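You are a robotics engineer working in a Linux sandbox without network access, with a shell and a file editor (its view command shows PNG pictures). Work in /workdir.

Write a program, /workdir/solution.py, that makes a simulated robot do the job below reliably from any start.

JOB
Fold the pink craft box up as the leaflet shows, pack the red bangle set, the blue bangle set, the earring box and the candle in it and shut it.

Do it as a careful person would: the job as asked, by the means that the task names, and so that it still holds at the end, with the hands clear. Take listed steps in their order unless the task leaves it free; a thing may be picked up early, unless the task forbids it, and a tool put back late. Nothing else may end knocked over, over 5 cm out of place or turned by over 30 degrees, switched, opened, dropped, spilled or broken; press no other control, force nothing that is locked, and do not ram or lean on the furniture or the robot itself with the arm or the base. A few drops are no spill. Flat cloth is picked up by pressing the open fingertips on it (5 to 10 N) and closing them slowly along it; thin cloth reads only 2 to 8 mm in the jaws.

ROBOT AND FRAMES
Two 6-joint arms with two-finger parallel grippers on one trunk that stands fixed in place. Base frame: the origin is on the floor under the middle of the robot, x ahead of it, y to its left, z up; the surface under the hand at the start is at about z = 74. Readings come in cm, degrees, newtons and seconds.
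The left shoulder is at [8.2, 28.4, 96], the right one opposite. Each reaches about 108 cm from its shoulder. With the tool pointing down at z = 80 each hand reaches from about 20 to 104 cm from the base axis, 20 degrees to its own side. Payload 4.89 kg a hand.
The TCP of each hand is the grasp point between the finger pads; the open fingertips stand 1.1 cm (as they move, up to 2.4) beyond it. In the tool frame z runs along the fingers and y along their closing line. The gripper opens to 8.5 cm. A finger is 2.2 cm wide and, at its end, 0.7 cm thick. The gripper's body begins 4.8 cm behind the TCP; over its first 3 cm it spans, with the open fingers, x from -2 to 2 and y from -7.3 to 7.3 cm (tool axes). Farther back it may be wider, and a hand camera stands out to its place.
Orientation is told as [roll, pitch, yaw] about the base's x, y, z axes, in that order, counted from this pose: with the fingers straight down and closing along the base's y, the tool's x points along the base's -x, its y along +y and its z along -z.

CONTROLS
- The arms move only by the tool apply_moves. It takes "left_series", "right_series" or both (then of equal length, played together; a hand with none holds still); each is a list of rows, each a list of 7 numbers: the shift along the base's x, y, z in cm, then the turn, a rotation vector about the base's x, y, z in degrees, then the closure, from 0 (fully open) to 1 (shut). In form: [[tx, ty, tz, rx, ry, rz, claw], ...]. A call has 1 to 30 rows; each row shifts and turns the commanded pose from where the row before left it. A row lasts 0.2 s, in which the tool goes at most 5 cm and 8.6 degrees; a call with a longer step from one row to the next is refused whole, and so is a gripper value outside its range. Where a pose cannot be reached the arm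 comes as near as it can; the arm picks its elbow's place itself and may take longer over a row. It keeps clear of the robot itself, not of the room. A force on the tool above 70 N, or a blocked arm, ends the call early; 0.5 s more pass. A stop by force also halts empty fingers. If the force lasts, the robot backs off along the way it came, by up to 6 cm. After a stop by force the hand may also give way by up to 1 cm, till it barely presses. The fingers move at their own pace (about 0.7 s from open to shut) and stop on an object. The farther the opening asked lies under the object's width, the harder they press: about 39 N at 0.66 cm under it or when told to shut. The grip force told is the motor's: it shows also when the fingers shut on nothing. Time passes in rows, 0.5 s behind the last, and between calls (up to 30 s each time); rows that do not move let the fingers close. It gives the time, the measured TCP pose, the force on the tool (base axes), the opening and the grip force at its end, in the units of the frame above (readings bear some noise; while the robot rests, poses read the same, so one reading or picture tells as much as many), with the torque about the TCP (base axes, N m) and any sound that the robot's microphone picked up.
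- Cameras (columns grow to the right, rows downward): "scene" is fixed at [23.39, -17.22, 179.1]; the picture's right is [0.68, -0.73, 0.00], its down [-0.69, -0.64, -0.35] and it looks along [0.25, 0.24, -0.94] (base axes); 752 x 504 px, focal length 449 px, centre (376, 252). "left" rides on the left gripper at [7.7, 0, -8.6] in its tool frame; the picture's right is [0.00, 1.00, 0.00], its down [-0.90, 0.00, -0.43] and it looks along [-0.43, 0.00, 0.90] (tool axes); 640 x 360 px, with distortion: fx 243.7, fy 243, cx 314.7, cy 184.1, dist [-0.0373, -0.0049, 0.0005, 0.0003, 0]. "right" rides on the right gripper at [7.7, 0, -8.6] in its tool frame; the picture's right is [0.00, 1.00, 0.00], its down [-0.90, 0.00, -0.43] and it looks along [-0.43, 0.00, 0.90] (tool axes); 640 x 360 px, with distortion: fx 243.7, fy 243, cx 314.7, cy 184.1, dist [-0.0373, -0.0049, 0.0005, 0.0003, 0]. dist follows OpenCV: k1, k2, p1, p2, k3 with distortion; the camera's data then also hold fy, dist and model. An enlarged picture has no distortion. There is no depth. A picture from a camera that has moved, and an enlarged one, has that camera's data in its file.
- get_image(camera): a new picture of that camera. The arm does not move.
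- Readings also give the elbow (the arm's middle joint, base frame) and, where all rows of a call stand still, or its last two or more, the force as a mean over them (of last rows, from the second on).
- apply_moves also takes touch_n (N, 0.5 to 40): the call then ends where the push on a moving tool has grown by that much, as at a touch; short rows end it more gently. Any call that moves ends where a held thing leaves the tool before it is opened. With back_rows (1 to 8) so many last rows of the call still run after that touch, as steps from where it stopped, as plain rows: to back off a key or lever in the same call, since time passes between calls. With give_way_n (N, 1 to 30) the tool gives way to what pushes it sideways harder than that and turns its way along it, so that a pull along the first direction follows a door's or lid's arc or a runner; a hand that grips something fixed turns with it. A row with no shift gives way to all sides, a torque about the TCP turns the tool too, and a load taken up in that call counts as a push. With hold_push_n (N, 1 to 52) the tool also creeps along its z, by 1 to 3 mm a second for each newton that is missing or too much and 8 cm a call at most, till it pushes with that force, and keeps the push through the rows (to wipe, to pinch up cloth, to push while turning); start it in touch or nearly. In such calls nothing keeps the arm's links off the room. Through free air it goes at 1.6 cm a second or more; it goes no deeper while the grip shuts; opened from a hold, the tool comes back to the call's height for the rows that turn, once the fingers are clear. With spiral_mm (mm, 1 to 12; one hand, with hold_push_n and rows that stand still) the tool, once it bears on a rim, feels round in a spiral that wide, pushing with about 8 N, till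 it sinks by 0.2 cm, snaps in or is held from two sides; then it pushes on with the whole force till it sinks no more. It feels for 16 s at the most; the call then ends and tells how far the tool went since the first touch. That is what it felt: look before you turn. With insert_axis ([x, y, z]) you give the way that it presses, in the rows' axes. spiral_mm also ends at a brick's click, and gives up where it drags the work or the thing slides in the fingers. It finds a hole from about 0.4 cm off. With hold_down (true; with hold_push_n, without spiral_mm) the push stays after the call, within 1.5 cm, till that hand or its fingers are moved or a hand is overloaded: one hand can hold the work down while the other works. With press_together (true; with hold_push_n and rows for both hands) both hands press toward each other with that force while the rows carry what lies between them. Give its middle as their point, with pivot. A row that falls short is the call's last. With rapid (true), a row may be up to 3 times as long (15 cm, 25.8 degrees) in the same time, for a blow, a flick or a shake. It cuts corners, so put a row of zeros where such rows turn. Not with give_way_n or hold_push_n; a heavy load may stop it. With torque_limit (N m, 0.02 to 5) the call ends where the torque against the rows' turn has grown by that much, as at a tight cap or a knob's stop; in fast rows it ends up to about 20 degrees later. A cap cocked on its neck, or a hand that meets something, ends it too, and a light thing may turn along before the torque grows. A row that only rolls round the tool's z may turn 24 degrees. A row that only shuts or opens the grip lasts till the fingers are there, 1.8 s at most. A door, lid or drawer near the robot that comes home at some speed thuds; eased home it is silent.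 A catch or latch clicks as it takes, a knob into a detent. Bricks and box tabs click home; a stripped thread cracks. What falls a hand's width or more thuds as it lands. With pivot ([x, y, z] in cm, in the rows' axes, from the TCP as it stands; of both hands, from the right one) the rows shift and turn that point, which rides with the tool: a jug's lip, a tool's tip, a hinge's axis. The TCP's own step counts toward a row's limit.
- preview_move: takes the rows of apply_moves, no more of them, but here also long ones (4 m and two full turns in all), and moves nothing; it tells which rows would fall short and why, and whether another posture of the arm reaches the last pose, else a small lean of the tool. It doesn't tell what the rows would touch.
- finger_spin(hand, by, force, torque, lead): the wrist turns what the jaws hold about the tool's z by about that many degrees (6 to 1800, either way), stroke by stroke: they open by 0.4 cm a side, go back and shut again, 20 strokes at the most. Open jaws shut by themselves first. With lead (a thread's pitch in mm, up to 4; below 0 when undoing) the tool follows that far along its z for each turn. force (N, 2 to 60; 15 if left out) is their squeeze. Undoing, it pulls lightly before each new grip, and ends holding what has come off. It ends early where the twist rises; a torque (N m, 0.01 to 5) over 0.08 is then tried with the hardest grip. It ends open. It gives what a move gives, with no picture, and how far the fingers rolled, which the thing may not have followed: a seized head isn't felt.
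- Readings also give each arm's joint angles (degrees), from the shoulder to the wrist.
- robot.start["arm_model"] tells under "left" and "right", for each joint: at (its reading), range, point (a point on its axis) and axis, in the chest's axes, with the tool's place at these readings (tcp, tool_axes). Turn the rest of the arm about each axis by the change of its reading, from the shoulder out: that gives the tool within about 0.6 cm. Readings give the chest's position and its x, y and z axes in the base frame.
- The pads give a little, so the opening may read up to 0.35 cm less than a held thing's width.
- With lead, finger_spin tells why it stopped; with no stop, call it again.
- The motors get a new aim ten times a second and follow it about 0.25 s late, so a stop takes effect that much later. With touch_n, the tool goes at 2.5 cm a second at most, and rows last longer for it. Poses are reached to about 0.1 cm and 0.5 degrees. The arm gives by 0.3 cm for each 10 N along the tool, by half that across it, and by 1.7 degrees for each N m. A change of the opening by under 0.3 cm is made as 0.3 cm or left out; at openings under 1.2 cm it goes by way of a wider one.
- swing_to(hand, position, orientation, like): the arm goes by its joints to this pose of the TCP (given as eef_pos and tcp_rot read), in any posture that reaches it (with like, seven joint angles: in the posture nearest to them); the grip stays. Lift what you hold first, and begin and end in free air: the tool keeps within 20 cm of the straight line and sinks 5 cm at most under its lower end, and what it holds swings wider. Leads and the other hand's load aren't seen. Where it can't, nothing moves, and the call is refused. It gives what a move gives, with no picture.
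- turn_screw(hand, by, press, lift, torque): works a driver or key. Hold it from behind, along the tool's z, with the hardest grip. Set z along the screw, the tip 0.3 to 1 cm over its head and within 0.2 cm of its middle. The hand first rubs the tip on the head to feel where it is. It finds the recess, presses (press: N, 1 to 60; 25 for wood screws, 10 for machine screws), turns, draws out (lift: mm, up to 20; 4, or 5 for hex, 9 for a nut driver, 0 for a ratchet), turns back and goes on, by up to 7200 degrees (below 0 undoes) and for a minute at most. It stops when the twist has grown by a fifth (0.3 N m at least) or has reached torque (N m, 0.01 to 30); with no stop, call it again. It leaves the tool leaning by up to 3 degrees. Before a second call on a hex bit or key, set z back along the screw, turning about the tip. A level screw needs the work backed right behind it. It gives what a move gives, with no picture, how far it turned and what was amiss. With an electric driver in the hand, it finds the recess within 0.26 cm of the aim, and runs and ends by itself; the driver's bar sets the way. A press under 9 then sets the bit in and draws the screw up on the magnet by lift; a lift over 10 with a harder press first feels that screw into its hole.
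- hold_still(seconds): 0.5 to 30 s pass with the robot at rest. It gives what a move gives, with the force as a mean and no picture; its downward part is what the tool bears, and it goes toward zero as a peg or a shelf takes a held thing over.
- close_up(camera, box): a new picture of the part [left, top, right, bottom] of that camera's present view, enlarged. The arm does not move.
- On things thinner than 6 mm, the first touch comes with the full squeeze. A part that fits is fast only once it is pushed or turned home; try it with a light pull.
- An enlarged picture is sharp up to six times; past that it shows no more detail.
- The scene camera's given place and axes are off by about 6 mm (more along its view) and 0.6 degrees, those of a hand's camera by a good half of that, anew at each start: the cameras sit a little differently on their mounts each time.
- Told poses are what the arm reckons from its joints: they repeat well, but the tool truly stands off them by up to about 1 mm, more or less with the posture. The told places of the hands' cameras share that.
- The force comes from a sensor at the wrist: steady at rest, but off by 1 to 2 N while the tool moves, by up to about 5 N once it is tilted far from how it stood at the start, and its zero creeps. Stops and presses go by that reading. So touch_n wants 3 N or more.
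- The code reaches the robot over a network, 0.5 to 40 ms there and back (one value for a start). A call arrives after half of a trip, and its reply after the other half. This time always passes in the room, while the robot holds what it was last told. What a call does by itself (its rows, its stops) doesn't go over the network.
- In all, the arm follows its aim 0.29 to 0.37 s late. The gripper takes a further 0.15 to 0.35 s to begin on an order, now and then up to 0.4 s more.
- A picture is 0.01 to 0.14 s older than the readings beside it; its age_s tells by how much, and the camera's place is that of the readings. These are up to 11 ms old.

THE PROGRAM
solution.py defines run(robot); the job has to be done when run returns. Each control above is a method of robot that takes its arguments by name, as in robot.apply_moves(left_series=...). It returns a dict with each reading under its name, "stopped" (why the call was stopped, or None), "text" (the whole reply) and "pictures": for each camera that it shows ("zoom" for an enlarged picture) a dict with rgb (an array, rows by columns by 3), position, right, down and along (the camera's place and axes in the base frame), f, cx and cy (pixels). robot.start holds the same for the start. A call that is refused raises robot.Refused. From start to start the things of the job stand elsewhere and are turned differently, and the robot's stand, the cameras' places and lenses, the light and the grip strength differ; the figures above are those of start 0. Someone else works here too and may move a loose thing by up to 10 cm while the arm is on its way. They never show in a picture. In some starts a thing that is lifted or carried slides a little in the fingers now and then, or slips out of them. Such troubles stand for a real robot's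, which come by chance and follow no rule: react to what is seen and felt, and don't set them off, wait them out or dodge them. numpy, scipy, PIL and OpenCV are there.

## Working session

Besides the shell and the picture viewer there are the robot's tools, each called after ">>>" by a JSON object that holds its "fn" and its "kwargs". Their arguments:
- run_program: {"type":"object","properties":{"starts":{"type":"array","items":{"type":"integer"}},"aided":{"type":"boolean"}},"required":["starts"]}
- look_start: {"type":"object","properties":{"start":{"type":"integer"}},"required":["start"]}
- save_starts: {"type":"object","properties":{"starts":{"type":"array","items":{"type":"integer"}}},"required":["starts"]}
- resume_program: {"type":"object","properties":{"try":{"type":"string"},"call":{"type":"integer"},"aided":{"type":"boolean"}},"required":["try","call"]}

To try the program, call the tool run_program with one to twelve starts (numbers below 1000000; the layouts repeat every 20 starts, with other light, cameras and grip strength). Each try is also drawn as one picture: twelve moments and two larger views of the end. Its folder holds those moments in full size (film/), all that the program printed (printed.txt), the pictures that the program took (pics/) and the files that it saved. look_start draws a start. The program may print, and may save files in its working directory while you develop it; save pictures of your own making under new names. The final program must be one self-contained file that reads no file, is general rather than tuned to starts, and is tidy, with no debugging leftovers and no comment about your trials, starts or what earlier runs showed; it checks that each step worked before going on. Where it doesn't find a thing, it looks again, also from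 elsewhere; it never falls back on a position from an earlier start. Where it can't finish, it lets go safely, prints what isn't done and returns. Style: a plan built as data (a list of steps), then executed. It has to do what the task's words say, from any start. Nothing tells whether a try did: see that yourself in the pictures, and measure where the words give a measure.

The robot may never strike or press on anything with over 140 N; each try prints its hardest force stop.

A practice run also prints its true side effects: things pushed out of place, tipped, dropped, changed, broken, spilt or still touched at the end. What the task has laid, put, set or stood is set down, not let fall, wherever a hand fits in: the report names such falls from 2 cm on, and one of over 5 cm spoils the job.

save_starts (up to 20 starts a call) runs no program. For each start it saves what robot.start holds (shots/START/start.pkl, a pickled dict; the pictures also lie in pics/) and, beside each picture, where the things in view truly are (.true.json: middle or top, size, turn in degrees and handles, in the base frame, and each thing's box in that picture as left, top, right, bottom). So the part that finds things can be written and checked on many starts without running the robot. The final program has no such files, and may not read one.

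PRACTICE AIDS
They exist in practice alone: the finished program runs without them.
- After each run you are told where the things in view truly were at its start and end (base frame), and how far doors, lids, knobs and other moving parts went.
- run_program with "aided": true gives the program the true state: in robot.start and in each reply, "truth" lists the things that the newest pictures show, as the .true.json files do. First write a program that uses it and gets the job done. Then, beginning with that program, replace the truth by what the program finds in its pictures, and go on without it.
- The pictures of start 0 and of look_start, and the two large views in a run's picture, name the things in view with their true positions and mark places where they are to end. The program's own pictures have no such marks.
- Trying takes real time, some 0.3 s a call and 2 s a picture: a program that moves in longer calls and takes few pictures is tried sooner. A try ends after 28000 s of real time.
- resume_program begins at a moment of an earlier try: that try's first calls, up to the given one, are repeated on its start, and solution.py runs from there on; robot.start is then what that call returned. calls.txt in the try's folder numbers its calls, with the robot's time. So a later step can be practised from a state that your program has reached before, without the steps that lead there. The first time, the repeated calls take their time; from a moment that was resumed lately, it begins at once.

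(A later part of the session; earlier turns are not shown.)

```bash
cd /workdir && wc -l src/*.py dev/*.py && cat src/a_base.py src/b_box.py src/c_arm.py
```

```text
    64 src/a_base.py
   153 src/b_box.py
    94 src/c_arm.py
   197 src/d_see.py
    97 src/e_gift.py
   114 src/f_move.py
   196 src/g_job.py
   380 src/h_fold.py
   149 src/i_pack.py
    59 src/j_plan.py
    25 dev/e1.py
    23 dev/e10.py
    17 dev/e11.py
    21 dev/e12.py
    26 dev/e13.py
    18 dev/e14.py
    33 dev/e2.py
    36 dev/e3.py
    22 dev/e4.py
    13 dev/e5.py
    31 dev/e6.py
    44 dev/e7.py
    22 dev/e8.py
    11 dev/e9.py
    62 dev/fake.py
    94 dev/hook.py
   230 dev/lib.py
    12 dev/mk.py
    12 dev/mont.py
    15 dev/rect.py
    17 dev/t_arm.py
    34 dev/t_cal.py
    22 dev/t_col.py
    30 dev/t_gift.py
    25 dev/t_rect.py
    23 dev/t_see.py
    28 dev/top.py
    32 dev/x1.py
  2481 total
"""Fold the pink mailer box, pack the four gifts in it and shut it.

Lengths are in cm, angles in degrees. The box frame has its origin on the table under the
middle of the box's floor, u towards the lid, v to the left and z up.
"""
import re
from collections import namedtuple
from itertools import product

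import cv2
import numpy as np
from scipy.optimize import least_squares
from scipy.spatial.transform import Rotation

U, V, Z = np.eye(3)
HANDS = ("left", "right")
SIDE = {"left": 1, "right": -1}
OTHER = {"left": "right", "right": "left"}
TABLE_GUESS = 74.0


class Trouble(Exception):
    """A step did not work out."""


def vec(*values):
    return np.array(values, float)


def norm(v):
    return np.linalg.norm(v, axis=-1)


def unit(v):
    return v / norm(v)[..., None]


def sin(angle):
    return np.sin(np.radians(angle))


def cos(angle):
    return np.cos(np.radians(angle))


def wrap(angle):
    return (angle + 180) % 360 - 180


def turn(rotvec):
    return Rotation.from_rotvec(rotvec, degrees=True).as_matrix()


def steps(first, last, step):
    """Evenly spaced values from first to last, at most step apart."""
    return np.linspace(first, last, int(np.ceil(abs(last - first) / step - 1e-9)) + 1)


def arc(hinge, out, radius, angle, off=0.0):
    """Point on a panel that lay along `out` and is raised by `angle`; `off` its outer face."""
    along, normal = cos(angle) * out + sin(angle) * Z, sin(angle) * out - cos(angle) * Z
    return hinge + radius * along + off * normal


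# ----------------------------------------------------------------------------- the box
# The blank is a tree of flat panels. Each is given by its parent, a point on its crease,
# the way it points from there when flat, and its outline (anticlockwise) on the flat blank.

CARD = 0.3
Panel = namedtuple("Panel", "parent hinge out outline length normals offsets pink")


def make_panel(parent, hinge, out, outline, creases=(0,)):
    """`creases` numbers the sides of the outline that are folds rather than cut edges."""
    outline = np.array(outline, float)
    sides = np.roll(outline, -1, 0) - outline
    normals = unit(np.stack([sides[:, 1], -sides[:, 0], 0 * sides[:, 0]], 1))
    normals *= np.sign(((outline - outline.mean(0)) * normals[:, :2]).sum(1))[:, None]
    offsets = (normals[:, :2] * outline).sum(1)
    pink = [k in creases for k in range(len(outline))] + [True, True]
    hinge = vec(*hinge, CARD / 2)
    return Panel(parent, hinge, out, outline, ((outline - hinge[:2]) @ out[:2]).max(),
                 np.vstack([normals, Z, -Z]), np.r_[offsets, CARD, 0], np.array(pink))


def strip(u0, u1, half0, half1=None):
    half1 = half1 or half0
    return [(u0, half0), (u0, -half0), (u1, -half1), (u1, half1)]


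def make_blank():
    panels = {
        "floor": make_panel(None, (0, 0), U, strip(-7.17, 7.17, 8.15), (0, 1, 2, 3)),
        "front wall": make_panel("floor", (-7.17, 0), -U, strip(-7.17, -11.72, 8.3), (0, 2)),
        "wall top": make_panel("front wall", (-11.72, 0), -U, strip(-11.72, -12.35, 7.9), (0, 2)),
        "inner wall": make_panel("wall top", (-12.35, 0), -U, strip(-12.35, -16.7, 7.9, 7.6)),
        "back wall": make_panel("floor", (7.17, 0), U, strip(7.17, 11.66, 8.15), (0, 2)),
        "lid": make_panel("back wall", (11.66, 0), U, strip(11.66, 24.95, 7.7), (0, 1, 2, 3)),
        "flap": make_panel("lid", (24.95, 0), U, strip(24.95, 28.75, 7.3, 6.1))}
    for name, s in SIDE.items():
        def mirror(*points):
            return [(u, s * v) for u, v in points]
        side = name + " side"
        panels[side] = make_panel("floor", (0, s * 8.15), s * V, mirror(
            (-6.85, 8.15), (6.85, 8.15), (6.85, 12.7), (-6.85, 12.7)), (0, 1, 3))
        panels[name + " front ear"] = make_panel(side, (-6.85, s * 8.15), -U, mirror(
            (-6.85, 12.45), (-6.85, 8.45), (-12.65, 8.45), (-12.65, 11.45), (-10.8, 12.45)))
        panels[name + " back ear"] = make_panel(side, (6.85, s * 8.15), U, mirror(
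            (6.85, 12.45), (6.85, 8.45), (12.1, 8.45), (12.1, 11.45), (10.2, 12.45)))
        panels[name + " wing"] = make_panel("lid", (18.3, s * 7.7), s * V, mirror(
            (24.3, 7.7), (12.3, 7.7), (12.7, 8.8), (13.5, 9.7), (14.7, 10.6), (16.4, 11.45), (23, 11.45)))
    return panels


PANELS = make_blank()


def outline_points(spacing):
    """Points along all edges of both faces of each panel, with the edges' directions."""
    found = {}
    for name, panel in PANELS.items():
        rows = []
        for a, b, out in zip(panel.outline, np.roll(panel.outline, -1, 0), panel.normals):
            count = int(norm(b - a) / spacing)
            rows += [(*(a + (b - a) * (k + 0.5) / count), z, *out) for k in range(count) for z in (0, CARD)
                     if count < 5 or 0 < k < count - 1]
        rows = np.array(rows)
        on_tab = (rows[:, 0] < -16.6) & (abs(abs(rows[:, 1]) - 4.5) < 2)
        found[name] = rows[~on_tab]
    return found


def face_points(spacing):
    """Points spread over the middle plane of each panel."""
    found = {}
    for name, panel in PANELS.items():
        low, high = panel.outline.min(0) + 0.3, panel.outline.max(0) - 0.3
        grid = vec(*product(steps(low[0], high[0], spacing), steps(low[1], high[1], spacing), [CARD / 2]))
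        found[name] = grid[(grid @ panel.normals.T < panel.offsets).all(1)]
    return found


EDGE_POINTS, FACE_POINTS = outline_points(0.6), face_points(1.5)


class Box:
    """Where the box stands and how far each crease is folded."""

    def __init__(self, x, y, heading, table, angles=None):
        self.x, self.y, self.heading, self.table = x, y, heading, table
        self.angles = dict(angles or dict.fromkeys(PANELS, 0.0))

    def but(self, angles=(), shift=(0, 0, 0, 0)):
        return Box(*(vec(self.x, self.y, self.heading, self.table) + shift), {**self.angles, **dict(angles)})

    @property
    def origin(self):
        return vec(self.x, self.y, self.table)

    @property
    def axes(self):
        return turn(self.heading * Z)

    def to_base(self, points):
        return np.asarray(points, float) @ self.axes.T + self.origin

    def from_base(self, points):
        return (points - self.origin) @ self.axes

    def poses(self, ways):
        """Hand poses given in the box frame, in the base frame."""
        poses = np.array(ways, float).reshape(-1, 7)
        poses[:, :3] = self.to_base(poses[:, :3])
        poses[:, 3:5] = poses[:, 3:5] @ self.axes[:2, :2].T
        poses[:, 5] += self.heading
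        return poses

    def frames(self):
        """For each panel, the turn and shift that take it from the flat blank to its place."""
        folds = turn([np.cross(p.out, Z) * self.angles[name] for name, p in PANELS.items()])
        frames = {None: (self.axes, self.origin)}
        for fold, (name, panel) in zip(folds, PANELS.items()):
            axes, shift = frames[panel.parent]
            frames[name] = axes @ fold, shift + axes @ (panel.hinge - fold @ panel.hinge)
        del frames[None]
        return frames

    def place(self, points):
        return np.vstack([points[name][:, :3] @ axes.T + shift for name, (axes, shift) in self.frames().items()])

    def balls(self):
        """Small balls on the parts of the box that stand up."""
        points = self.place(FACE_POINTS)
        points = points[points[:, 2] > self.table + 1]
        return np.c_[points, np.full(len(points), 0.4)]

    def cast(self, eye, rays, names=PANELS):
        """For each ray, how far off it meets the card (or inf), and whether that is pink there."""
        depth, pink = np.full(len(rays), np.inf), np.zeros(len(rays), bool)
        frames = self.frames()
        for name in names:
            (axes, shift), panel = frames[name], PANELS[name]
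            normals = panel.normals @ axes.T
            slope = normals @ rays.T + 1e-12
            reach = (panel.offsets - normals @ (eye - shift))[:, None] / slope
            entry = np.where(slope < 0, reach, 0)
            near = entry.max(0)
            hit = (near < np.where(slope > 0, reach, np.inf).min(0)) & (near < depth) & (near > 0)
            depth[hit], pink[hit] = near[hit], panel.pink[entry[:, hit].argmax(0)]
        return depth, pink


def carried_by(name):
    """The panel and all that hang on it."""
    return [name] + [n for child, p in PANELS.items() if p.parent == name for n in carried_by(child)]


# ----------------------------------------------------------------------------- the arms
# A hand's pose is [x, y, z, lean x, lean y, yaw, gap]: the TCP, the way and amount that the
# gripper's body leans, its yaw (0: camera towards -x, closing along y) and its opening.

OPEN = 8.52
PAD, PAD_WIDTH = 0.7, 2.2
SHOULDER = vec(6, 42, 96)
UPPER_ARM, FOREARM, ARM_OFFSET, WRIST_LINK, WRIST_TO_TCP = 42.5, 39.2, 13.4, 10.0, 24.2
ROLL_LIMIT = 162


def tip_length(gap):
    """How far the fingertips stand beyond the TCP."""
    return np.sqrt(5.75 ** 2 - (gap / 2 - 0.57) ** 2) - 3.36


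def tilt(lean):
    lean = np.asarray(lean, float)
    return turn(np.stack([-lean[..., 1], lean[..., 0], 0 * lean[..., 0]], -1))


def tool_axes(pose):
    return tilt(pose[..., 3:5]) @ turn(pose[..., 5:6] * Z) * vec(-1, 1, -1)


def way(at, lean=(0, 0), gap=0.0, off=(0, 0), yaw=0.0):
    """The pose that brings the point `off` from the middle of the fingertips to `at`."""
    tcp = np.asarray(at, float) + tilt(lean[:2]) @ vec(-off[0], -off[1], tip_length(gap))
    return vec(*tcp, lean[0], lean[1], yaw, gap)


def posture(hand, poses):
    """Joint places of an arm for the poses, and by how much it is within its range."""
    side, axes = SIDE[hand], tool_axes(poses)
    down = axes[:, :, 2]
    shoulder = SHOULDER * vec(1, side, 1)
    wrist = poses[:, :3] - WRIST_TO_TCP * down
    rel = wrist - shoulder
    swing = np.degrees(np.arctan2(rel[:, 1], rel[:, 0])
                       + side * np.arcsin(np.clip(ARM_OFFSET / norm(rel[:, :2]), 0, 1)))
    ahead = np.stack([cos(swing), sin(swing), 0 * swing], 1)
    inward = side * np.cross(ahead, Z)
    link = side * unit(np.cross(inward, down))
    knee = wrist - WRIST_LINK * link
    end = knee - ARM_OFFSET * inward - shoulder
    span = norm(end)
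    rise = np.arctan2(end[:, 2], (end * ahead).sum(1)) + np.arccos(np.clip(
        (UPPER_ARM ** 2 + span ** 2 - FOREARM ** 2) / (2 * UPPER_ARM * span), -1, 1))
    elbow = shoulder + UPPER_ARM * (np.cos(rise)[:, None] * ahead + np.sin(rise)[:, None] * Z)
    across = axes[:, :, 0]
    roll = np.degrees(np.arctan2((np.cross(link, across) * down).sum(1), -(link * across).sum(1)))
    roll = poses[:, 5] - swing + wrap(roll - poses[:, 5] + swing)
    spare = np.minimum(UPPER_ARM + FOREARM - 1 - span, (ROLL_LIMIT - abs(roll)) / 3)
    return dict(shoulder=shoulder + 0 * wrist, elbow=elbow, end=end + shoulder, knee=knee, wrist=wrist,
                inward=inward, link=link, axes=axes, swing=swing, roll=roll, spare=spare)


def hand_balls(poses):
    """Balls (x, y, z, radius) that cover the gripper; the first four are the finger pads."""
    half, tip = poses[:, 6] / 2, tip_length(poses[:, 6])
    balls = [(0, s * (half + out), tip - back, r)
             for out, back, r in ((0.35, 0.8, 1.0), (0.5, 2.7, 1.2)) for s in (1, -1)]
    for s in (1, -1):
        balls += [(0, s * (half + 1.5), tip - 5.0, 1.7), (0, s * (0.6 * half + 3.0), tip - 7.2, 1.9),
                  (0, s * (0.25 * half + 4.4), tip - 9.3, 2.0), (0, s * (0.5 * half + 0.5), tip - 7.0, 2.0)]
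    balls += [(0, 0, -7.5, 3.4), (0, 0, -10.5, 4.2), (0, 0, -14, 4.2), (0, 0, -17.5, 4.2),
              (8.2, 0, -9.6, 2.9), (5.5, 0, -12, 2.2), (-4.2, 0, -11.5, 2.7)]
    local = np.stack([np.stack(np.broadcast_arrays(*ball, half)[:4], 1) for ball in balls], 1)
    local[..., :3] = poses[:, None, :3] + local[..., :3] @ tool_axes(poses).transpose(0, 2, 1)
    return local


def arm_balls(hand, poses):
    """Balls that cover the gripper and the arm."""
    p = posture(hand, poses)
    inward, down = p["inward"], p["axes"][:, :, 2]
    tubes = [(p["wrist"] + 3 * down, p["wrist"] - 3 * down, 4.4, 3),
             (p["knee"] + 5 * p["link"], p["knee"] - 3 * p["link"], 4.4, 3),
             (p["end"] + 8 * inward, p["end"] - 2 * inward, 4.4, 4),
             (p["end"], p["elbow"], 4.9, 10),
             (p["elbow"] + 16 * inward, p["elbow"] + 2 * inward, 6.5, 4),
             (p["elbow"] + 13.8 * inward, p["shoulder"] + 13.8 * inward, 6.3, 9)]
    balls = [np.c_[a + (b - a) * t, np.full(len(poses), r)] for a, b, r, n in tubes for t in np.linspace(0, 1, n)]
    return np.concatenate([hand_balls(poses), np.stack(balls, 1)], 1)


def room(balls, others):
    """For each set of balls, its least distance from the other balls."""
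    a, b = balls.reshape(-1, 4).astype(np.float32), others.reshape(-1, 4).astype(np.float32)
    square = (a[:, :3] ** 2).sum(1)[:, None] + (b[:, :3] ** 2).sum(1) - 2 * a[:, :3] @ b[:, :3].T
    distance = (np.sqrt(np.maximum(square, 0)) - b[:, 3]).min(1, initial=99) - a[:, 3]
    return distance.reshape(len(balls), -1).min(1)
```

```bash
cd /workdir && cat src/f_move.py src/g_job.py
```

```text
# ----------------------------------------------------------------------------- moving

FAST = 4.5


class Rig:
    """The robot's two hands, moved by poses in the base frame."""

    def __init__(self, robot):
        self.robot, self.reading, self.heard, self.carrier = robot, dict(robot.start), "", None
        self.pose = {hand: vec(0, 0, 0, 0, 0, 0, self.reading[hand + "_gripper_width"]) for hand in HANDS}
        self.mounts = {camera: np.zeros(6) for camera in (*HANDS, "scene")}
        for hand in HANDS:
            self.sync(hand)

    def measured(self, hand):
        axes = Rotation.from_euler("xyz", self.reading[hand + "_tcp_rot"], degrees=True).as_matrix()
        lean = np.degrees(axes[:2, 2] / np.sinc(np.arccos(min(axes[2, 2], 1)) / np.pi))
        spin = tilt(lean).T @ axes
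        pose = vec(*self.reading[hand + "_eef_pos"], *lean, np.degrees(np.arctan2(spin[1, 0], spin[0, 0])),
                   self.reading[hand + "_gripper_width"])
        pose[5] = self.pose[hand][5] + wrap(pose[5] - self.pose[hand][5])
        return pose

    def sync(self, hand):
        """Go on from where the hand truly is."""
        self.pose[hand] = np.r_[self.measured(hand)[:6], self.pose[hand][6]]

    def balls(self, hand):
        return arm_balls(hand, self.measured(hand)[None])[0]

    def view(self, camera, picture=None):
        picture = picture or self.robot.get_image(camera=camera)["pictures"][camera]
        return View(camera, picture, self.mounts[camera], np.vstack([self.balls(hand) for hand in HANDS]))

    def track(self, paths, speed, still=0):
        """The poses, row by row, that take the hands through their paths side by side."""
        chains = {hand: np.vstack([self.pose[hand], path]) for hand, path in paths.items()}
        legs = np.array([np.diff(chain, axis=0) for chain in chains.values()])
        turning = np.hypot(1.05 * norm(legs[..., 3:5]), legs[..., 5])
        counts = np.ceil(np.maximum(norm(legs[..., :3]) / speed, turning / 7.5).max(0) + 1e-9).astype(int)
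        times = np.concatenate([[0]] + [k + np.arange(1, n + 1) / n for k, n in enumerate(counts)]
                               + [[len(counts)] * still])
        return {hand: np.stack([np.interp(times, np.arange(len(chain)), c) for c in chain.T], 1)
                for hand, chain in chains.items()}

    @staticmethod
    def rows(track):
        axes = tool_axes(track)
        turns = Rotation.from_matrix(axes[1:] @ axes[:-1].transpose(0, 2, 1)).as_rotvec(degrees=True)
        return np.c_[np.diff(track[:, :3], axis=0), turns, np.clip(1 - track[1:, 6] / OPEN, 0, 1)].round(5).tolist()

    def play(self, paths, speed=FAST, still=0, **options):
        """Move the hands, `speed` cm a row at most. Returns whether a touch ended the move."""
        tracks = self.track(paths, speed, still)
        for first in range(0, len(next(iter(tracks.values()))) - 1, 30):
            parts = {hand: track[first:first + 31] for hand, track in tracks.items()}
            reply = self.robot.apply_moves(**{h + "_series": self.rows(part) for h, part in parts.items()}, **options)
            self.reading = {**self.reading, **reply}
            self.heard += "".join(line for line in reply["text"].splitlines() if "heard" in line)
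            stop = reply["stopped"] or ""
            row = int((re.findall(r"row (\d+)", stop) or [30])[0])
            for hand, part in parts.items():
                self.pose[hand] = part[:row + 1][-1].copy()
                if stop:
                    self.sync(hand)
            if "as was asked" in stop:
                return True
            if "left the tool" in stop and not self.carrier:
                rest = {hand: track[min(first + row, len(track) - 1):] for hand, track in tracks.items()}
                return self.play(rest, speed, **options)
            if stop:
                raise Trouble(stop.split(";")[0])
        return False


class Hand:
    """One hand at work: it keeps its chosen path's yaw and is moved by ways in the box frame."""

    def __init__(self, job, name, path, choice):
        self.job, self.rig, self.name, self.choice = job, job.rig, name, choice
        self.yaw, self.path = path[0, 5], path - path[0, 5] * np.eye(7)[5]

    def poses(self, ways):
        poses = self.job.box.poses(ways)
        now = self.rig.pose[self.name][5]
        poses[:, 5] = now + wrap(poses[:, 5] + self.yaw - now)
        return poses

    def go(self, ways, speed=2.0, still=0, **options):
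        return self.rig.play({self.name: self.poses(ways)}, speed, still, **options)

    def shift(self, by, speed=2.0, still=0, **options):
        goal = self.rig.pose[self.name] + np.r_[self.job.box.axes @ by, 0, 0, 0, 0]
        return self.rig.play({self.name: [goal]}, speed, still, **options)

    def grip(self, gap):
        """Set the opening; returns the opening that came about."""
        self.rig.play({self.name: [np.r_[self.rig.pose[self.name][:6], gap]]}, still=2)
        return self.rig.measured(self.name)[6]

    def rise(self, by):
        self.shift(by * Z, 2.5)
        self.rig.sync(self.name)

    def force(self):
        return vec(*self.rig.reading[self.name + "_force"]) @ self.job.box.axes

    def tip(self, off=0 * U):
        """Where the point `off` from the middle of the fingertips truly is."""
        pose, box = self.rig.measured(self.name), self.job.box
        return box.from_base(pose[:3] + tilt(pose[3:5]) @ (box.axes @ off - tip_length(pose[6]) * Z))


# ----------------------------------------------------------------------------- planning

LEAFLET_SLOPE, LEAFLET_HEIGHT = 0.72, 28.0
BEAM_FRONT, BEAM_TOP = 16.5, 80.0
FINGER_BALLS = 12
PARK = {hand: vec(42, 33 * side, 96, 0, 0, 0, OPEN) for hand, side in SIDE.items()}
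# Room that a hand likes to have: to its joint limits, the robot's beam, the leaflet, the
# gifts, the box and the other arm.
COMFORT = vec(4, 1, 2, 1.5, 1.5, 3)

# Ways of doing one thing: for each, a path of poses in the box frame and what it costs.
Options = namedtuple("Options", "paths costs")


def options(paths, yaws, costs=None):
    """Each path with each yaw; long paths are thinned out."""
    paths = np.array(paths, float)
    paths = paths[:, np.linspace(0, paths.shape[1] - 1, min(paths.shape[1], 16)).round().astype(int)]
    return Options(np.vstack([paths + yaw * np.eye(7)[5] for yaw in yaws]),
                   np.tile(np.zeros(len(paths)) if costs is None else costs, len(yaws)))


def raised(pose, by):
    return pose + by * np.eye(7)[2]


def strain(clearances, comfort):
    """The cost of tight room; no room costs without end."""
    return np.where(clearances < 0, np.inf, 3 * (np.maximum(comfort - clearances, 0) / comfort) ** 2)


class Job:
    """What is known of the scene, and moves that keep clear of it."""

    def __init__(self, robot):
        self.rig = Rig(robot)
        self.box = Box(48, 0, 0, TABLE_GUESS)
        self.fence = np.zeros((0, 3))
        self.gifts, self.packed = {}, set()

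    def set_fence(self):
        """The leaflet's stand leans back from somewhere behind all that lies on the table."""
        if not len(self.fence):
            self.fence = vec(*[(cos(a), sin(a), -999) for a in self.box.heading + steps(-40, 40, 20)])
        seen = np.vstack([self.box.place(EDGE_POINTS), self.gift_balls()[:, :3]])[:, :2]
        self.fence[:, 2] = np.maximum(self.fence[:, 2], (seen @ self.fence[:, :2].T).max(0) + 0.5)

    def gift_balls(self):
        return np.vstack([gift.balls() for gift in self.gifts.values()] + [np.zeros((0, 4))])

    def clearances(self, hand, poses, card, touching=False):
        """For each pose, the room to the joint limits, the beam, the leaflet, the gifts and `card`."""
        balls = hand_balls(poses)
        if self.rig.carrier == hand:
            load = poses[:, None, :3] + vec((1.9, 0, 1.7), (-1.9, 0, 1.7)) @ tool_axes(poses).transpose(0, 2, 1)
            balls = np.hstack([balls, np.concatenate([load, np.ones((len(poses), 2, 1))], 2)])
        x, z, radius = balls[..., 0], balls[..., 2], balls[..., 3]
        height = z - self.box.table
        beam = np.hypot(np.maximum(x - BEAM_FRONT, 0), np.maximum(z - BEAM_TOP, 0)) - radius
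        beam[:, :FINGER_BALLS] -= 1.5
        slant = (self.fence[:, 2] - balls[..., :2] @ self.fence[:, :2].T).min(-1, initial=99) + LEAFLET_SLOPE * height
        leaflet = np.maximum(slant / np.hypot(1, LEAFLET_SLOPE), height - LEAFLET_HEIGHT) - radius + 2
        return np.stack([posture(hand, poses)["spare"], beam.min(1), leaflet.min(1), room(balls, self.gift_balls()) + 0.5,
                         room(balls[:, FINGER_BALLS * touching:], card) + 0.3], 1)

    def rate(self, hand, choices, card, touching):
        """The options' paths for this hand in the base frame, and their whole costs."""
        paths = self.box.poses(choices.paths).reshape(choices.paths.shape)
        roll = paths[:, 0, 5] - posture(hand, paths[:, 0])["swing"]
        paths[..., 5] += (wrap(roll) - roll)[:, None]
        least = self.clearances(hand, paths.reshape(-1, 7), card, touching).reshape(len(paths), -1, 5).min(1)
        travel = paths[:, 0] - self.rig.pose[hand]
        return paths, (choices.costs + strain(least, COMFORT[:5]).sum(1) + abs(wrap(roll)) / 300
                       + np.maximum(norm(travel[:, :3]) / 4.5, abs(travel[:, 5]) / 7.5) / 40)

    def choose(self, works, helps=None, states=(), hands=HANDS, both_touch=False, gripping=False):
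        """Share a task out between the hands, with the box as it is and in the other `states`.

        Returns (hand, first pose, option's number) for the working hand, then for the helping one.
        """
        card = np.vstack([self.box.but(state).balls() for state in ({}, *states)])
        best, plan = np.inf, None
        for hand in hands:
            paths, costs = self.rate(hand, works, self.box.balls(), not gripping)
            if helps is None:
                if costs.min() < best:
                    best, plan = costs.min(), [(hand, paths[costs.argmin(), 0], costs.argmin())]
                continue
            other = OTHER[hand]
            its_paths, its_costs = self.rate(other, helps, self.box.balls() if both_touch else card, both_touch)
            its_balls = arm_balls(other, its_paths.reshape(-1, 7)).reshape(len(its_paths), -1, 4)
            for k in np.argsort(costs):
                some = np.flatnonzero(costs[k] + its_costs < best)
                if len(some):
                    apart = room(its_balls[some], arm_balls(hand, paths[k]))
                    totals = costs[k] + its_costs[some] + 2 * strain(apart, COMFORT[5])
                    if totals.min() < best:
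                        j = some[totals.argmin()]
                        best, plan = totals.min(), [(hand, paths[k, 0], k), (other, its_paths[j, 0], j)]
        if plan is None:
            raise Trouble("there is no room for the hands")
        return plan

    def route(self, hand, goal):
        """A way through free air from where the hand is to the pose `goal`, or None."""
        start, card, others = self.rig.pose[hand], self.box.balls(), self.rig.balls(OTHER[hand])

        def measure(poses):
            return np.c_[self.clearances(hand, poses, card), room(arm_balls(hand, poses), others)].min(0)

        def moved(pose, height, aside):
            return pose + vec(0, aside * SIDE[hand], max(0, self.box.table + height - pose[2]), 0, 0, 0, 0)

        if measure(goal[None])[5] < 0:
            return None
        wanted = np.minimum(np.minimum(measure(start[None]), measure(goal[None])) - 0.4, (1, 0.5, 2, 2, 1.8, 2))
        detours = sorted(product((0, 10, 15, 24, 33), (0, 8, 18, 30)),
                         key=lambda d: d[0] * (9 if self.rig.carrier else 1) + 1.5 * d[1])
        best = -0.8, None
        for height, aside in detours:
            path = [moved(start, height, 0), moved(start, height, aside),
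                    moved(goal, height, aside), moved(goal, height, 0), goal]
            path = [p for p, after in zip(path, path[1:]) if (p != after).any() and (p != start).any()] + [goal]
            margin = (measure(self.rig.track({hand: path}, 2.5)[hand]) - wanted).min()
            if margin >= 0:
                return path
            best = max(best, (margin, path), key=lambda b: b[0])
        return best[1]

    def fly(self, hand, goal, make_way=True):
        """Bring a hand to a pose in free air and let it come to rest."""
        for _ in range(3):
            path = self.route(hand, goal)
            if path is None and make_way:
                self.park(OTHER[hand])
                path = self.route(hand, goal)
            if path is None:
                raise Trouble(f"no free way for the {hand} hand")
            self.rig.play({hand: path}, 3.0 if self.rig.carrier else FAST, still=1)
            self.rig.sync(hand)
            if norm(self.rig.pose[hand][:3] - goal[:3]) < 0.6 and abs(self.rig.pose[hand] - goal)[3:6].max() < 3:
                return
        raise Trouble(f"the {hand} hand does not get to its place")

    def park(self, hand):
        yaw, gap = self.rig.pose[hand][5:]
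        self.fly(hand, np.r_[PARK[hand][:5], np.clip(yaw, -100, 100), gap], make_way=False)

    def arrive(self, plan):
        """Bring the hands to their first poses, the one that is in the other's way first."""
        order = list(plan)
        if len(order) > 1 and self.route(*order[0][:2]) is None:
            order.reverse()
        for hand, pose, _ in order + order[:-1]:
            if norm(self.rig.pose[hand] - pose) > 3 or abs(self.rig.pose[hand] - pose)[[0, 1, 2, 6]].max() > 0.7:
                self.fly(hand, pose)

    def take_places(self, works, helps=None, **conditions):
        """Bring the hands over their places and look; begin anew where the box has been moved.

        Returns the hands, each with its option's number in `choice`.
        """
        for _ in range(3):
            plan, before = self.choose(works, helps, **conditions), self.box
            self.arrive(plan)
            self.look()
            if norm(self.box.origin - before.origin) < 1.2 and abs(self.box.heading - before.heading) < 4:
                return [Hand(self, hand, choices.paths[k], k) for (hand, _, k), choices in zip(plan, (works, helps))]
        raise Trouble("the box does not stay in one place")

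    def views(self, cameras=HANDS):
        views = [self.rig.view(camera) for camera in cameras]
        for view in views:
            view.balance_on_table(self.box)
        return views

    def look(self, *creases):
        """Bring the box's place and folds up to date; `creases` may stand at any angle."""
        def fitted(box):
            box, shares, counts = fit_box(box, views, [name for name in PANELS if box.angles[name] or name in creases])
            return box, counts.sum() / max((counts / np.maximum(shares, 0.01)).sum(), 80)

        views = self.views()
        box, share = fitted(self.box)
        for name in creases:
            trial = box.but({name: scan_crease(box, views, name, steps(0, 120, 10))})
            if abs(trial.angles[name] - box.angles[name]) > 15:
                box, share = fitted(trial)
        if share < 0.6:
            box, share = max((box, share), fitted(search(box, views + self.views(["scene"]), 12, 30)), key=lambda f: f[1])
        if share < 0.4:
            raise Trouble("the box is not seen where it should be")
        self.box = box
        return [box.angles[name] for name in creases]
```

```bash
cd /workdir && cat src/h_fold.py
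```

```text
# ----------------------------------------------------------------------------- folding
# One hand pins the card to the table. The other pries a panel up by its cut edge with the
# rubber of one finger, then folds it over with shut fingers. A crease springs back by about
# half, so each is folded far beyond the angle it is to keep.

ALONG_V, ALONG_U = (0, 180), (90, -90)
HOVER = 6.5
FRONT_CREASE, BACK_CREASE = vec(-7.17, 0, CARD / 2), vec(7.17, 0, CARD / 2)
ROLL_CREASE, INNER_LENGTH = vec(-12, 0, CARD / 2), 4.65
FRONT_WALL_AT = -6.85


def pin_options(spots):
    """Shut fingers over any of the spots, leaning any way."""
    paths, costs = [], []
    for (rank, spot), lean, towards in product(enumerate(spots), (20, 30), steps(0, 315, 45)):
        low = way((*spot, CARD + 0.35 + 1.2 * sin(lean)), lean * vec(cos(towards), sin(towards)))
        paths.append([raised(low, HOVER - 1), low])
        costs.append(0.4 * rank + lean / 30 + (towards % 90) / 150)
    return options(paths, ALONG_V + ALONG_U, costs)


def pin(hand, push):
    """Hold the card down at the hand's chosen spot."""
    hand.go(hand.path)
    for _ in range(3):
        hand.shift(0 * Z, still=5, hold_push_n=push, hold_down=True, insert_axis=[0, 0, -1])
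        if hand.force()[2] > 0.75 * push:
            break
    if hand.force()[2] < 0.5 * push or hand.tip()[2] > 1.6:
        raise Trouble("the card is not held down")


def pry_way(hinge, out, radius, angle):
    return way(arc(hinge, out, radius, angle), 4.5 * out, 6, 3 * out)


def pry_ways(hinge, out, length, top):
    low = pry_way(hinge * (1, 1, 0), out, length + 0.8, 0)
    return [raised(low, HOVER), low] + [pry_way(hinge, out, length, a) for a in steps(0, top, 30)]


def pry(hand, hinge, out, length, top):
    """Press the outer finger on the panel's edge and swing it up by `top`."""
    hover, low = pry_ways(hinge, out, length, top)[:2]
    hand.go([hover, raised(low, 0.6)])
    free = hand.force()
    touched = hand.go([raised(low, -0.5)], 0.15, touch_n=3)
    hinge = vec(*hinge[:2], hand.tip(3 * out)[2] - 0.03)
    if not touched or hinge[2] > 0.28:
        raise Trouble("the finger does not get down beside the card")
    radius = length - 0.5
    for _ in range(4):
        hand.go([pry_way(hinge, out, radius, 0)], 0.4, still=1)
        push = (hand.force() - free) @ out
        if push > 11:
            break
        radius -= (13 - push) / 20
    else:
        raise Trouble("the card's edge is not felt")
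    crept = (hand.tip(3 * out) - hinge) @ out - length
    hinge = hinge + crept * out
    hand.go([pry_way(hinge, out, radius - crept, a) for a in steps(5, top, 5)]
            + [pry_way(hinge, out, length + 1.2, top - 10)], 0.6)


def fold_ways(hinge, out, length, top):
    """Shut fingers come under a pried panel and fold it to `top`."""
    points = [arc(hinge, out, length + 1.5, 0) + 3.5 * Z, arc(hinge, out, length + 0.6, 0) + 0.35 * Z]
    for angle in steps(15, top, 7.5):
        point = arc(hinge, out, length, angle, 0.15) - 1.1 * min(1, angle / 30) * Z
        points.append(point if angle < 90 else arc(hinge, out, length - 1.1, angle, 0.15))
    return [way(np.maximum(point, (-99, -99, 0.4)), 15 * out, 0, -0.7 * out) for point in points]


def fold(hand, hinge, out, length, top):
    ways = fold_ways(hinge, out, length, top)
    hand.go(ways[1:], 0.8, still=3)
    back = [arc(hinge, out, length - 1.1, a, 0.15) for a in steps(top, top / 2, 12)]
    back += [arc(hinge, out, length - 1.1, top / 2, 1.5)]
    ways = [way(point, 15 * out, 0, -0.7 * out) for point in back]
    hand.go(ways + [raised(ways[-1], 5)], 1.5)


def clear_spot(job, hinges, out, length):
    """Of these points on a crease, the first at whose edge the gifts leave room for a finger."""
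    poses = job.box.poses([pry_ways(hinge, out, length, 0)[1] for hinge in hinges])
    poses[:, 5] += 90 * abs(out[0])
    return hinges[np.minimum(room(hand_balls(poses), job.gift_balls()), 1.0).argmax()]


def crease(job, name, top, rests, shifts, pins, push):
    """Fold a flat panel so that it rests within the angles `rests`."""
    panel = PANELS[name]
    out, across = panel.out, abs(np.cross(panel.out, Z))
    hinge = clear_spot(job, [panel.hinge + shift * across for shift in shifts], out, panel.length)
    spots = [(hinge - depth * out)[:2] for depth in pins]
    folding = fold_ways(hinge, out, panel.length, top)
    works = options([pry_ways(hinge, out, panel.length, 60) + folding[::2]], ALONG_U if out[0] else ALONG_V)
    worker, holder = job.take_places(works, pin_options(spots), states=[{name: 90}, {name: 135}, {name: top}])
    pin(holder, push)
    if job.box.angles[name] < 15:
        pry(worker, hinge, out, panel.length, 60)
        job.box.angles[name] = 28.0
    worker.go(folding[:1], still=3)
    job.rig.sync(worker.name)
    if job.look(name)[0] < 12:
        raise Trouble(f"the {name} slipped off the finger")
    fold(worker, hinge, out, panel.length, top)
    job.box.angles[name] = top * 0.54
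    holder.rise(HOVER + 2)
    angle = job.look(name)[0]
    if not rests[0] <= angle <= rests[1]:
        raise Trouble(f"the {name} rests at {angle:.0f} degrees")


def fold_side(job, side):
    crease(job, side + " side", 165, (76, 105), (0, 2, -2, 3.5, -3.5), (11, 9.5, 12.5), 32)


def fold_wing(job, side):
    crease(job, side + " wing", 175, (86, 110), (1.2, 0, 2.4, 3.4, -0.6), (10.7, 9.2, 12), 38)


def fold_flap(job):
    crease(job, "flap", 125, (48, 80), (0, 2, -2), (11.4, 9.5, 15), 34)


def ear_ways(end, side, wall, top, yaw=0):
    """Shut fingers swing an ear in; `end` is -1 at the front and 1 at the back."""
    up, inward = vec(0, side * cos(wall), sin(wall)), vec(0, -side * sin(wall), cos(wall))
    hinge = vec(end * 6.85, side * 8.15, CARD / 2) + 2.2 * up

    def at(angle, away=0.0):
        along, behind = cos(angle) * end * U + sin(angle) * inward, sin(angle) * end * U - cos(angle) * inward
        thickness = 1.1 * abs(sin(angle + yaw)) + 0.75 * abs(cos(angle + yaw))
        return way(hinge + 4 * along + (0.15 + thickness + away) * behind, (90 - wall) * side * V)

    back = [at(angle) for angle in steps(top, 70, 15)]
    return ([raised(at(0, 1), 5), at(0, 1)] + [at(angle) for angle in steps(0, top, 10)] + 4 * [at(top)]
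            + back + [raised(back[-1], 5)])


def fold_ears(job, side):
    """Fold a side's ears in, then set the side upright again."""
    s, wall = SIDE[side], side + " side"
    ears = {f"{side} front ear": (-1, 160), f"{side} back ear": (1, 165)}
    upright = [way((0, s * v, z), 15 * s * V) for v, z in ((11.5, 8), (11.5, 3.2), (8.85, 3.2), (11.5, 3.2), (11.5, 8))]
    path = [w for end, top in ears.values() for w in ear_ways(end, s, job.box.angles[wall], top)[::4]] + upright[:3]
    states = [dict.fromkeys(ears, angle) for angle in (90, 130)]
    worker, holder = job.take_places(options([path], ALONG_V), pin_options([(0, -s * 3), (0, -s * 4.5)]), states=states)
    pin(holder, 34)
    for name, (end, top) in ears.items():
        if job.box.angles[name] < 78:
            ways = ear_ways(end, s, job.box.angles[wall], top)
            worker.go(ways[:1], 3)
            worker.go(ways[1:], 1.5)
            job.box.angles[name] = top * 0.55
    worker.go(upright[:2], 3)
    worker.go(upright[2:], 1.0)
    job.box.angles[wall] = 89.0
    holder.rise(HOVER + 2)
    angles = job.look(*ears)
    if min(angles) < 78 or job.box.angles[wall] < 83:
        raise Trouble(f"the {side} ears do not stand square")


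def slide(job, distance):
    """Take the box by a side wall and slide it along u."""
    paths = [[way((u, s * 8.15, z), gap=2.6) for u, z in ((0, HOVER + 1), (0, 2.5), (distance, 2.5))] for s in (1, -1)]
    hand, = job.take_places(options(paths, ALONG_V))
    hand.go(hand.path[:2])
    hand.grip(0)
    hand.shift(distance * U, 0.8)
    job.box = job.box.but(shift=(*job.box.axes[:2, 0] * distance, 0, 0))
    hand.grip(2.6)
    hand.rise(6)
    job.look()


def free_front(job):
    """Slide the blank back where the robot's beam leaves no room at its front edge."""
    def beam_room(distance):
        poses = job.box.poses([pry_way(ROLL_CREASE * (1, 1, 0) + distance * U, -U, INNER_LENGTH + 1.2, 0)])
        return job.clearances("left", poses + 90 * np.eye(7)[5], np.zeros((0, 4)))[0, 1]

    if beam_room(0) < 0.3:
        slide(job, next((d for d in steps(0.5, 12, 0.5) if beam_room(d) > 0.7), 12))
    if beam_room(0) < 0:
        raise Trouble("the front edge is too near the robot")


def free_back(job):
    """Draw the box forward, so that the hands have room between its flap and the leaflet."""
    def missing():
        reach = (job.box.place(EDGE_POINTS)[:, :2] @ job.fence[:, :2].T).max(0)
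        return 4 - ((job.fence[:, 2] - reach) / (job.fence[:, :2] @ job.box.axes[:2, 0])).min()

    if missing() > 0.7:
        slide(job, -min(missing(), 10))
    if missing() > 1.2:
        raise Trouble("the box did not slide forward")


def on_inner_wall(front, roll, radius, off):
    """Point on the inner wall, with the front wall at `front` and the inner wall rolled by `roll`."""
    crest = arc(arc(FRONT_CREASE, -U, 4.55, front), -U, 0.63, front + roll / 2)
    return arc(crest, -U, radius, front + roll, off)


def front_pins():
    return pin_options([(3, 0), (4.5, 0), (3, 2), (3, -2), (1.5, 0)])


def raise_front(job):
    """Pry the inner wall up, take it and raise the front wall with it."""
    hinge = clear_spot(job, [ROLL_CREASE + shift * V for shift in (0, 1.4, -1.4)], -U, INNER_LENGTH)
    aside = hinge[1] * V
    taking = [way(vec(-17.6, hinge[1], z), -4.5 * U, 6, -3 * U) for z in (3.5, 0.45)]
    for angle in steps(15, 87, 6):
        gap = np.interp(angle, (40, 87), (6, 1.6))
        point = arc(hinge, -U, INNER_LENGTH, angle, 0.15) - np.interp(angle, (55, 87), (1.6, 2.1)) * Z
        taking.append(way(np.maximum(point, (-99, -99, 0.45)), -np.interp(angle, (60, 87), (4.5, 0)) * U, gap, -gap / 2 * U))
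    taking.append(np.r_[way(vec(-12.1, 0, 2.7) + aside)[:6], 1.6])
    carrying = []
    for angle in steps(0, 90, 6):
        inner, link = np.interp(angle, (60, 90), (90, 110)), np.interp(angle, (0, 60, 90), (65, 92, 115))
        crest = arc(arc(FRONT_CREASE + aside, -U, 4.55, angle), -U, 0.63, link)
        carrying.append(way(arc(crest, -U, 2.1, inner), (inner - 90) * U))
    works = options([pry_ways(hinge, -U, INNER_LENGTH, 60) + taking[::4] + carrying[::3]], ALONG_U)
    worker, holder = job.take_places(works, front_pins())
    pin(holder, 34)
    if job.box.angles["wall top"] < 15:
        pry(worker, hinge, -U, INNER_LENGTH, 78)
        job.box.angles.update({"wall top": 27.0, "inner wall": 3.0})
    worker.go(taking[:1], 1.5)
    job.rig.sync(worker.name)
    if job.look("wall top")[0] < 12:
        raise Trouble("the inner wall slipped off the finger")
    worker.go(taking[1:], 1.5)
    if worker.grip(0) < 0.12:
        raise Trouble("the inner wall is not between the fingers")
    worker.go(carrying + carrying[:7:-2])
    worker.grip(3.8)
    worker.rise(5)
    job.box.angles.update({"front wall": 43.0, "wall top": 33.0, "inner wall": 4.0})
    holder.rise(HOVER + 2)
    if job.look("front wall")[0] < 28:
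        raise Trouble("the front wall does not stand up")


def roll_front(job):
    """Push the inner wall over the front ears and down, and squeeze the two walls together."""
    rear = 2.25 * U
    rolling = [way(at, -10 * U, 3.8, rear) for at in ((-14.5, 0, 11), (-14.5, 0, 6.4), (-8, 0, 6.8))]
    rolling += [way(on_inner_wall(90, roll, 3.1, 0.45), -np.interp(roll, (20, 60, 90, 120), (10, 25, 25, 12)) * U, 3.8, rear)
                for roll in steps(34, 118, 7)]
    closing = [way((-7.32 - 2.6 * max(sin(lean), 0), 0, z), lean * U, gap, -gap / 2 * U)
               for gap, z, lean in ((3.2, 2.6, -8), (2.4, 2, -4), (2.3, 2.1, 3), (2.2, 2.1, 8))]
    squeezing = [np.r_[way((u, 0, z), lean * U)[:6], 0.5]
                 for u, z, lean in ((-7.03, 2.1, 8), (FRONT_WALL_AT, 2.3, 0), (FRONT_WALL_AT, 0.4, 0))]
    worker, holder = job.take_places(options([rolling[::2] + closing + squeezing], ALONG_U), front_pins())
    pin(holder, 30)
    worker.go(rolling[:2])
    worker.go(rolling[2:], 0.7)
    job.box.angles.update({"front wall": 90.0, "wall top": 75.0, "inner wall": 105.0})
    worker.go(closing, 0.3, still=2)
    worker.go(squeezing[:1], 0.3, still=5)
    worker.go(np.linspace(*squeezing[:2], 5), still=2)
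    worker.go(squeezing[2:], 0.2, still=2)
    worker.grip(3)
    worker.rise(8)
    holder.rise(HOVER + 2)
    if job.look("front wall")[0] < 80:
        raise Trouble("the front wall springs open again")


def lock_front(job):
    """Pinch the double wall and press on its top till the tabs click into their slots."""
    def pinch(s, z):
        return np.r_[way((FRONT_WALL_AT, 3 * s, z), 12 * s * V)[:6], 2.5]

    def press(s, z):
        return way((-6.6, -5.5 * s, z), -25 * s * V)

    works = options([[pinch(s, 8), pinch(s, 1.8)] for s in (1, -1)], ALONG_U)
    helps = options([[press(s, 8), press(s, 5.6)] for s in (1, -1)], ALONG_U)
    pincher, presser = job.take_places(works, helps, both_touch=True)
    job.rig.heard = ""
    pincher.go(pincher.path, 1.5)
    pincher.grip(0.3)
    presser.go(presser.path, 1.0)
    for _ in range(6):
        presser.shift(-0.45 * Z, 0.2, still=2)
        if job.rig.heard.count("click") > 1 or presser.force()[2] > 50:
            break
    pincher.grip(2.5)
    presser.rise(7)
    pincher.rise(7)
    job.box.angles.update({"front wall": 90.0, "wall top": 90.0, "inner wall": 90.0})
    if job.look("front wall")[0] < 80 or job.rig.heard.count("click") < 2:
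        raise Trouble("the tabs did not click home")


def lid_frame(back, lid):
    """The lid's crease, the way the lid points and its outer normal."""
    along, normal = arc(0, U, 1, back + lid), arc(0, U, 0, back + lid, 1)
    return arc(BACK_CREASE, U, 4.49, back), along, normal


def raise_lid(job):
    """Take the flap and raise the back wall against the ears; it springs half back."""
    def at(back):
        crease_at, along, _ = lid_frame(back, back / 12)
        flap = np.interp(back, (0, 90), (70, 135))
        return way(arc(crease_at + 13.29 * along, U, 1.6, flap), (90 - flap) * U)

    def opened(pose, back_off):
        return np.r_[pose[:3] + back_off * tilt(pose[3:5])[:, 2], pose[3:6], 3.2]

    raising = [at(back) for back in steps(0, 90, 4.5)]
    works = options([[opened(raising[0], 5)] + raising[::2]], ALONG_U)
    spots = [(0, 2), (0, -2), (-2.5, 3.5), (-2.5, -3.5), (0, 4.5), (0, -4.5)]
    worker, holder = job.take_places(works, pin_options(spots), states=[{"back wall": 90, "lid": 10}])
    pin(holder, 25)
    worker.go([opened(raising[0], 5), opened(raising[0], 0)], 1.5)
    if worker.grip(0) < 0.12:
        raise Trouble("the flap is not between the fingers")
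    worker.go(raising + 2 * raising[-1:] + raising[:9:-2], 3)
    worker.grip(4)
    worker.shift(5 * tilt(raising[10][3:5])[:, 2])
    job.rig.sync(worker.name)
    job.box.angles.update({"back wall": 35.0, "lid": 0.1, "flap": 55.0})
    holder.rise(HOVER + 2)
    if job.look("back wall")[0] < 22:
        raise Trouble("the lid does not stay up")


def shut_lid(job):
    """One hand swings the lid over; the other stops the box and tucks the flap in."""
    def push(back, lid, reach, lean, away=0.0):
        crease_at, along, normal = lid_frame(back, lid)
        point = crease_at + reach * along + (0.15 + away) * normal
        if back + lid < 85:
            point = crease_at + 13.29 * along + (0.55 + away) * U - 2 * vec(sin(lean), 0, cos(lean))
        return way(point, lean * U, 6, -3.7 * U)

    def front(u, z):
        return way((u, 0, z), -20 * U, OPEN, 1.1 * U)

    def tuck(lid, flap):
        crease_at, along, _ = lid_frame(90, lid)
        return front(*arc(crease_at + 13.29 * along, U, 2, 90 + lid + flap, 0.15)[::2])

    keys = vec((job.box.angles["back wall"], 0, 11.5, 15), (70, 20, 11.2, 15), (82, 35, 9, 18),
               (86, 55, 6.5, 26), (88, 70, 5.5, 33))
    behind = push(*keys[0], 1.5)
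    swinging = [push(*(a + (b - a) * t)) for a, b in zip(keys, keys[1:]) for t in np.arange(1, 7) / 6]
    closing = [push(88, 88, 5.5, 15), push(88, 93, 5.5, 12)]
    stopping = [front(-8.5, 9), front(-8.3, 3.3), front(-7.45, 3.3)]
    works = options([[raised(behind, 7), behind] + swinging[::3] + closing], ALONG_U)
    pusher, stopper = job.take_places(works, options([stopping + [tuck(70, 102)]], [0]), both_touch=True)
    stopper.go(stopping, 1.5)
    pusher.go([raised(behind, 7), behind] + swinging, 1.5)
    stopper.go([front(-8.6, 5), front(-8.3, 8.3)] + [tuck(67, flap) for flap in (65, 80, 90, 102)], 0.6)
    lids = (70, 73, 76, 78.5)
    job.rig.play({stopper.name: stopper.poses([tuck(lid, 102) for lid in lids]),
                  pusher.name: pusher.poses([push(88, lid + 4, 5.5, 101 - lid) for lid in lids])}, 0.4)
    stopper.go([front(-9, 5.6)] + stopping[1:], 0.6)
    pusher.go([push(88, lid, 5.5, np.interp(lid, (82, 88, 93), (22, 15, 12))) for lid in steps(83, 93, 1)], 0.3, still=2)
    job.box.angles.update({"back wall": 88.0, "lid": 93.0, "flap": 87.0})
    pusher.shift(vec(0.5, 0, 8), 1.0)
    stopper.shift(-1.2 * U)
    stopper.rise(10)
    job.rig.sync(pusher.name)
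    job.look("lid")
    if job.box.angles["back wall"] + job.box.angles["lid"] < 176:
        raise Trouble("the lid does not stay shut")
```

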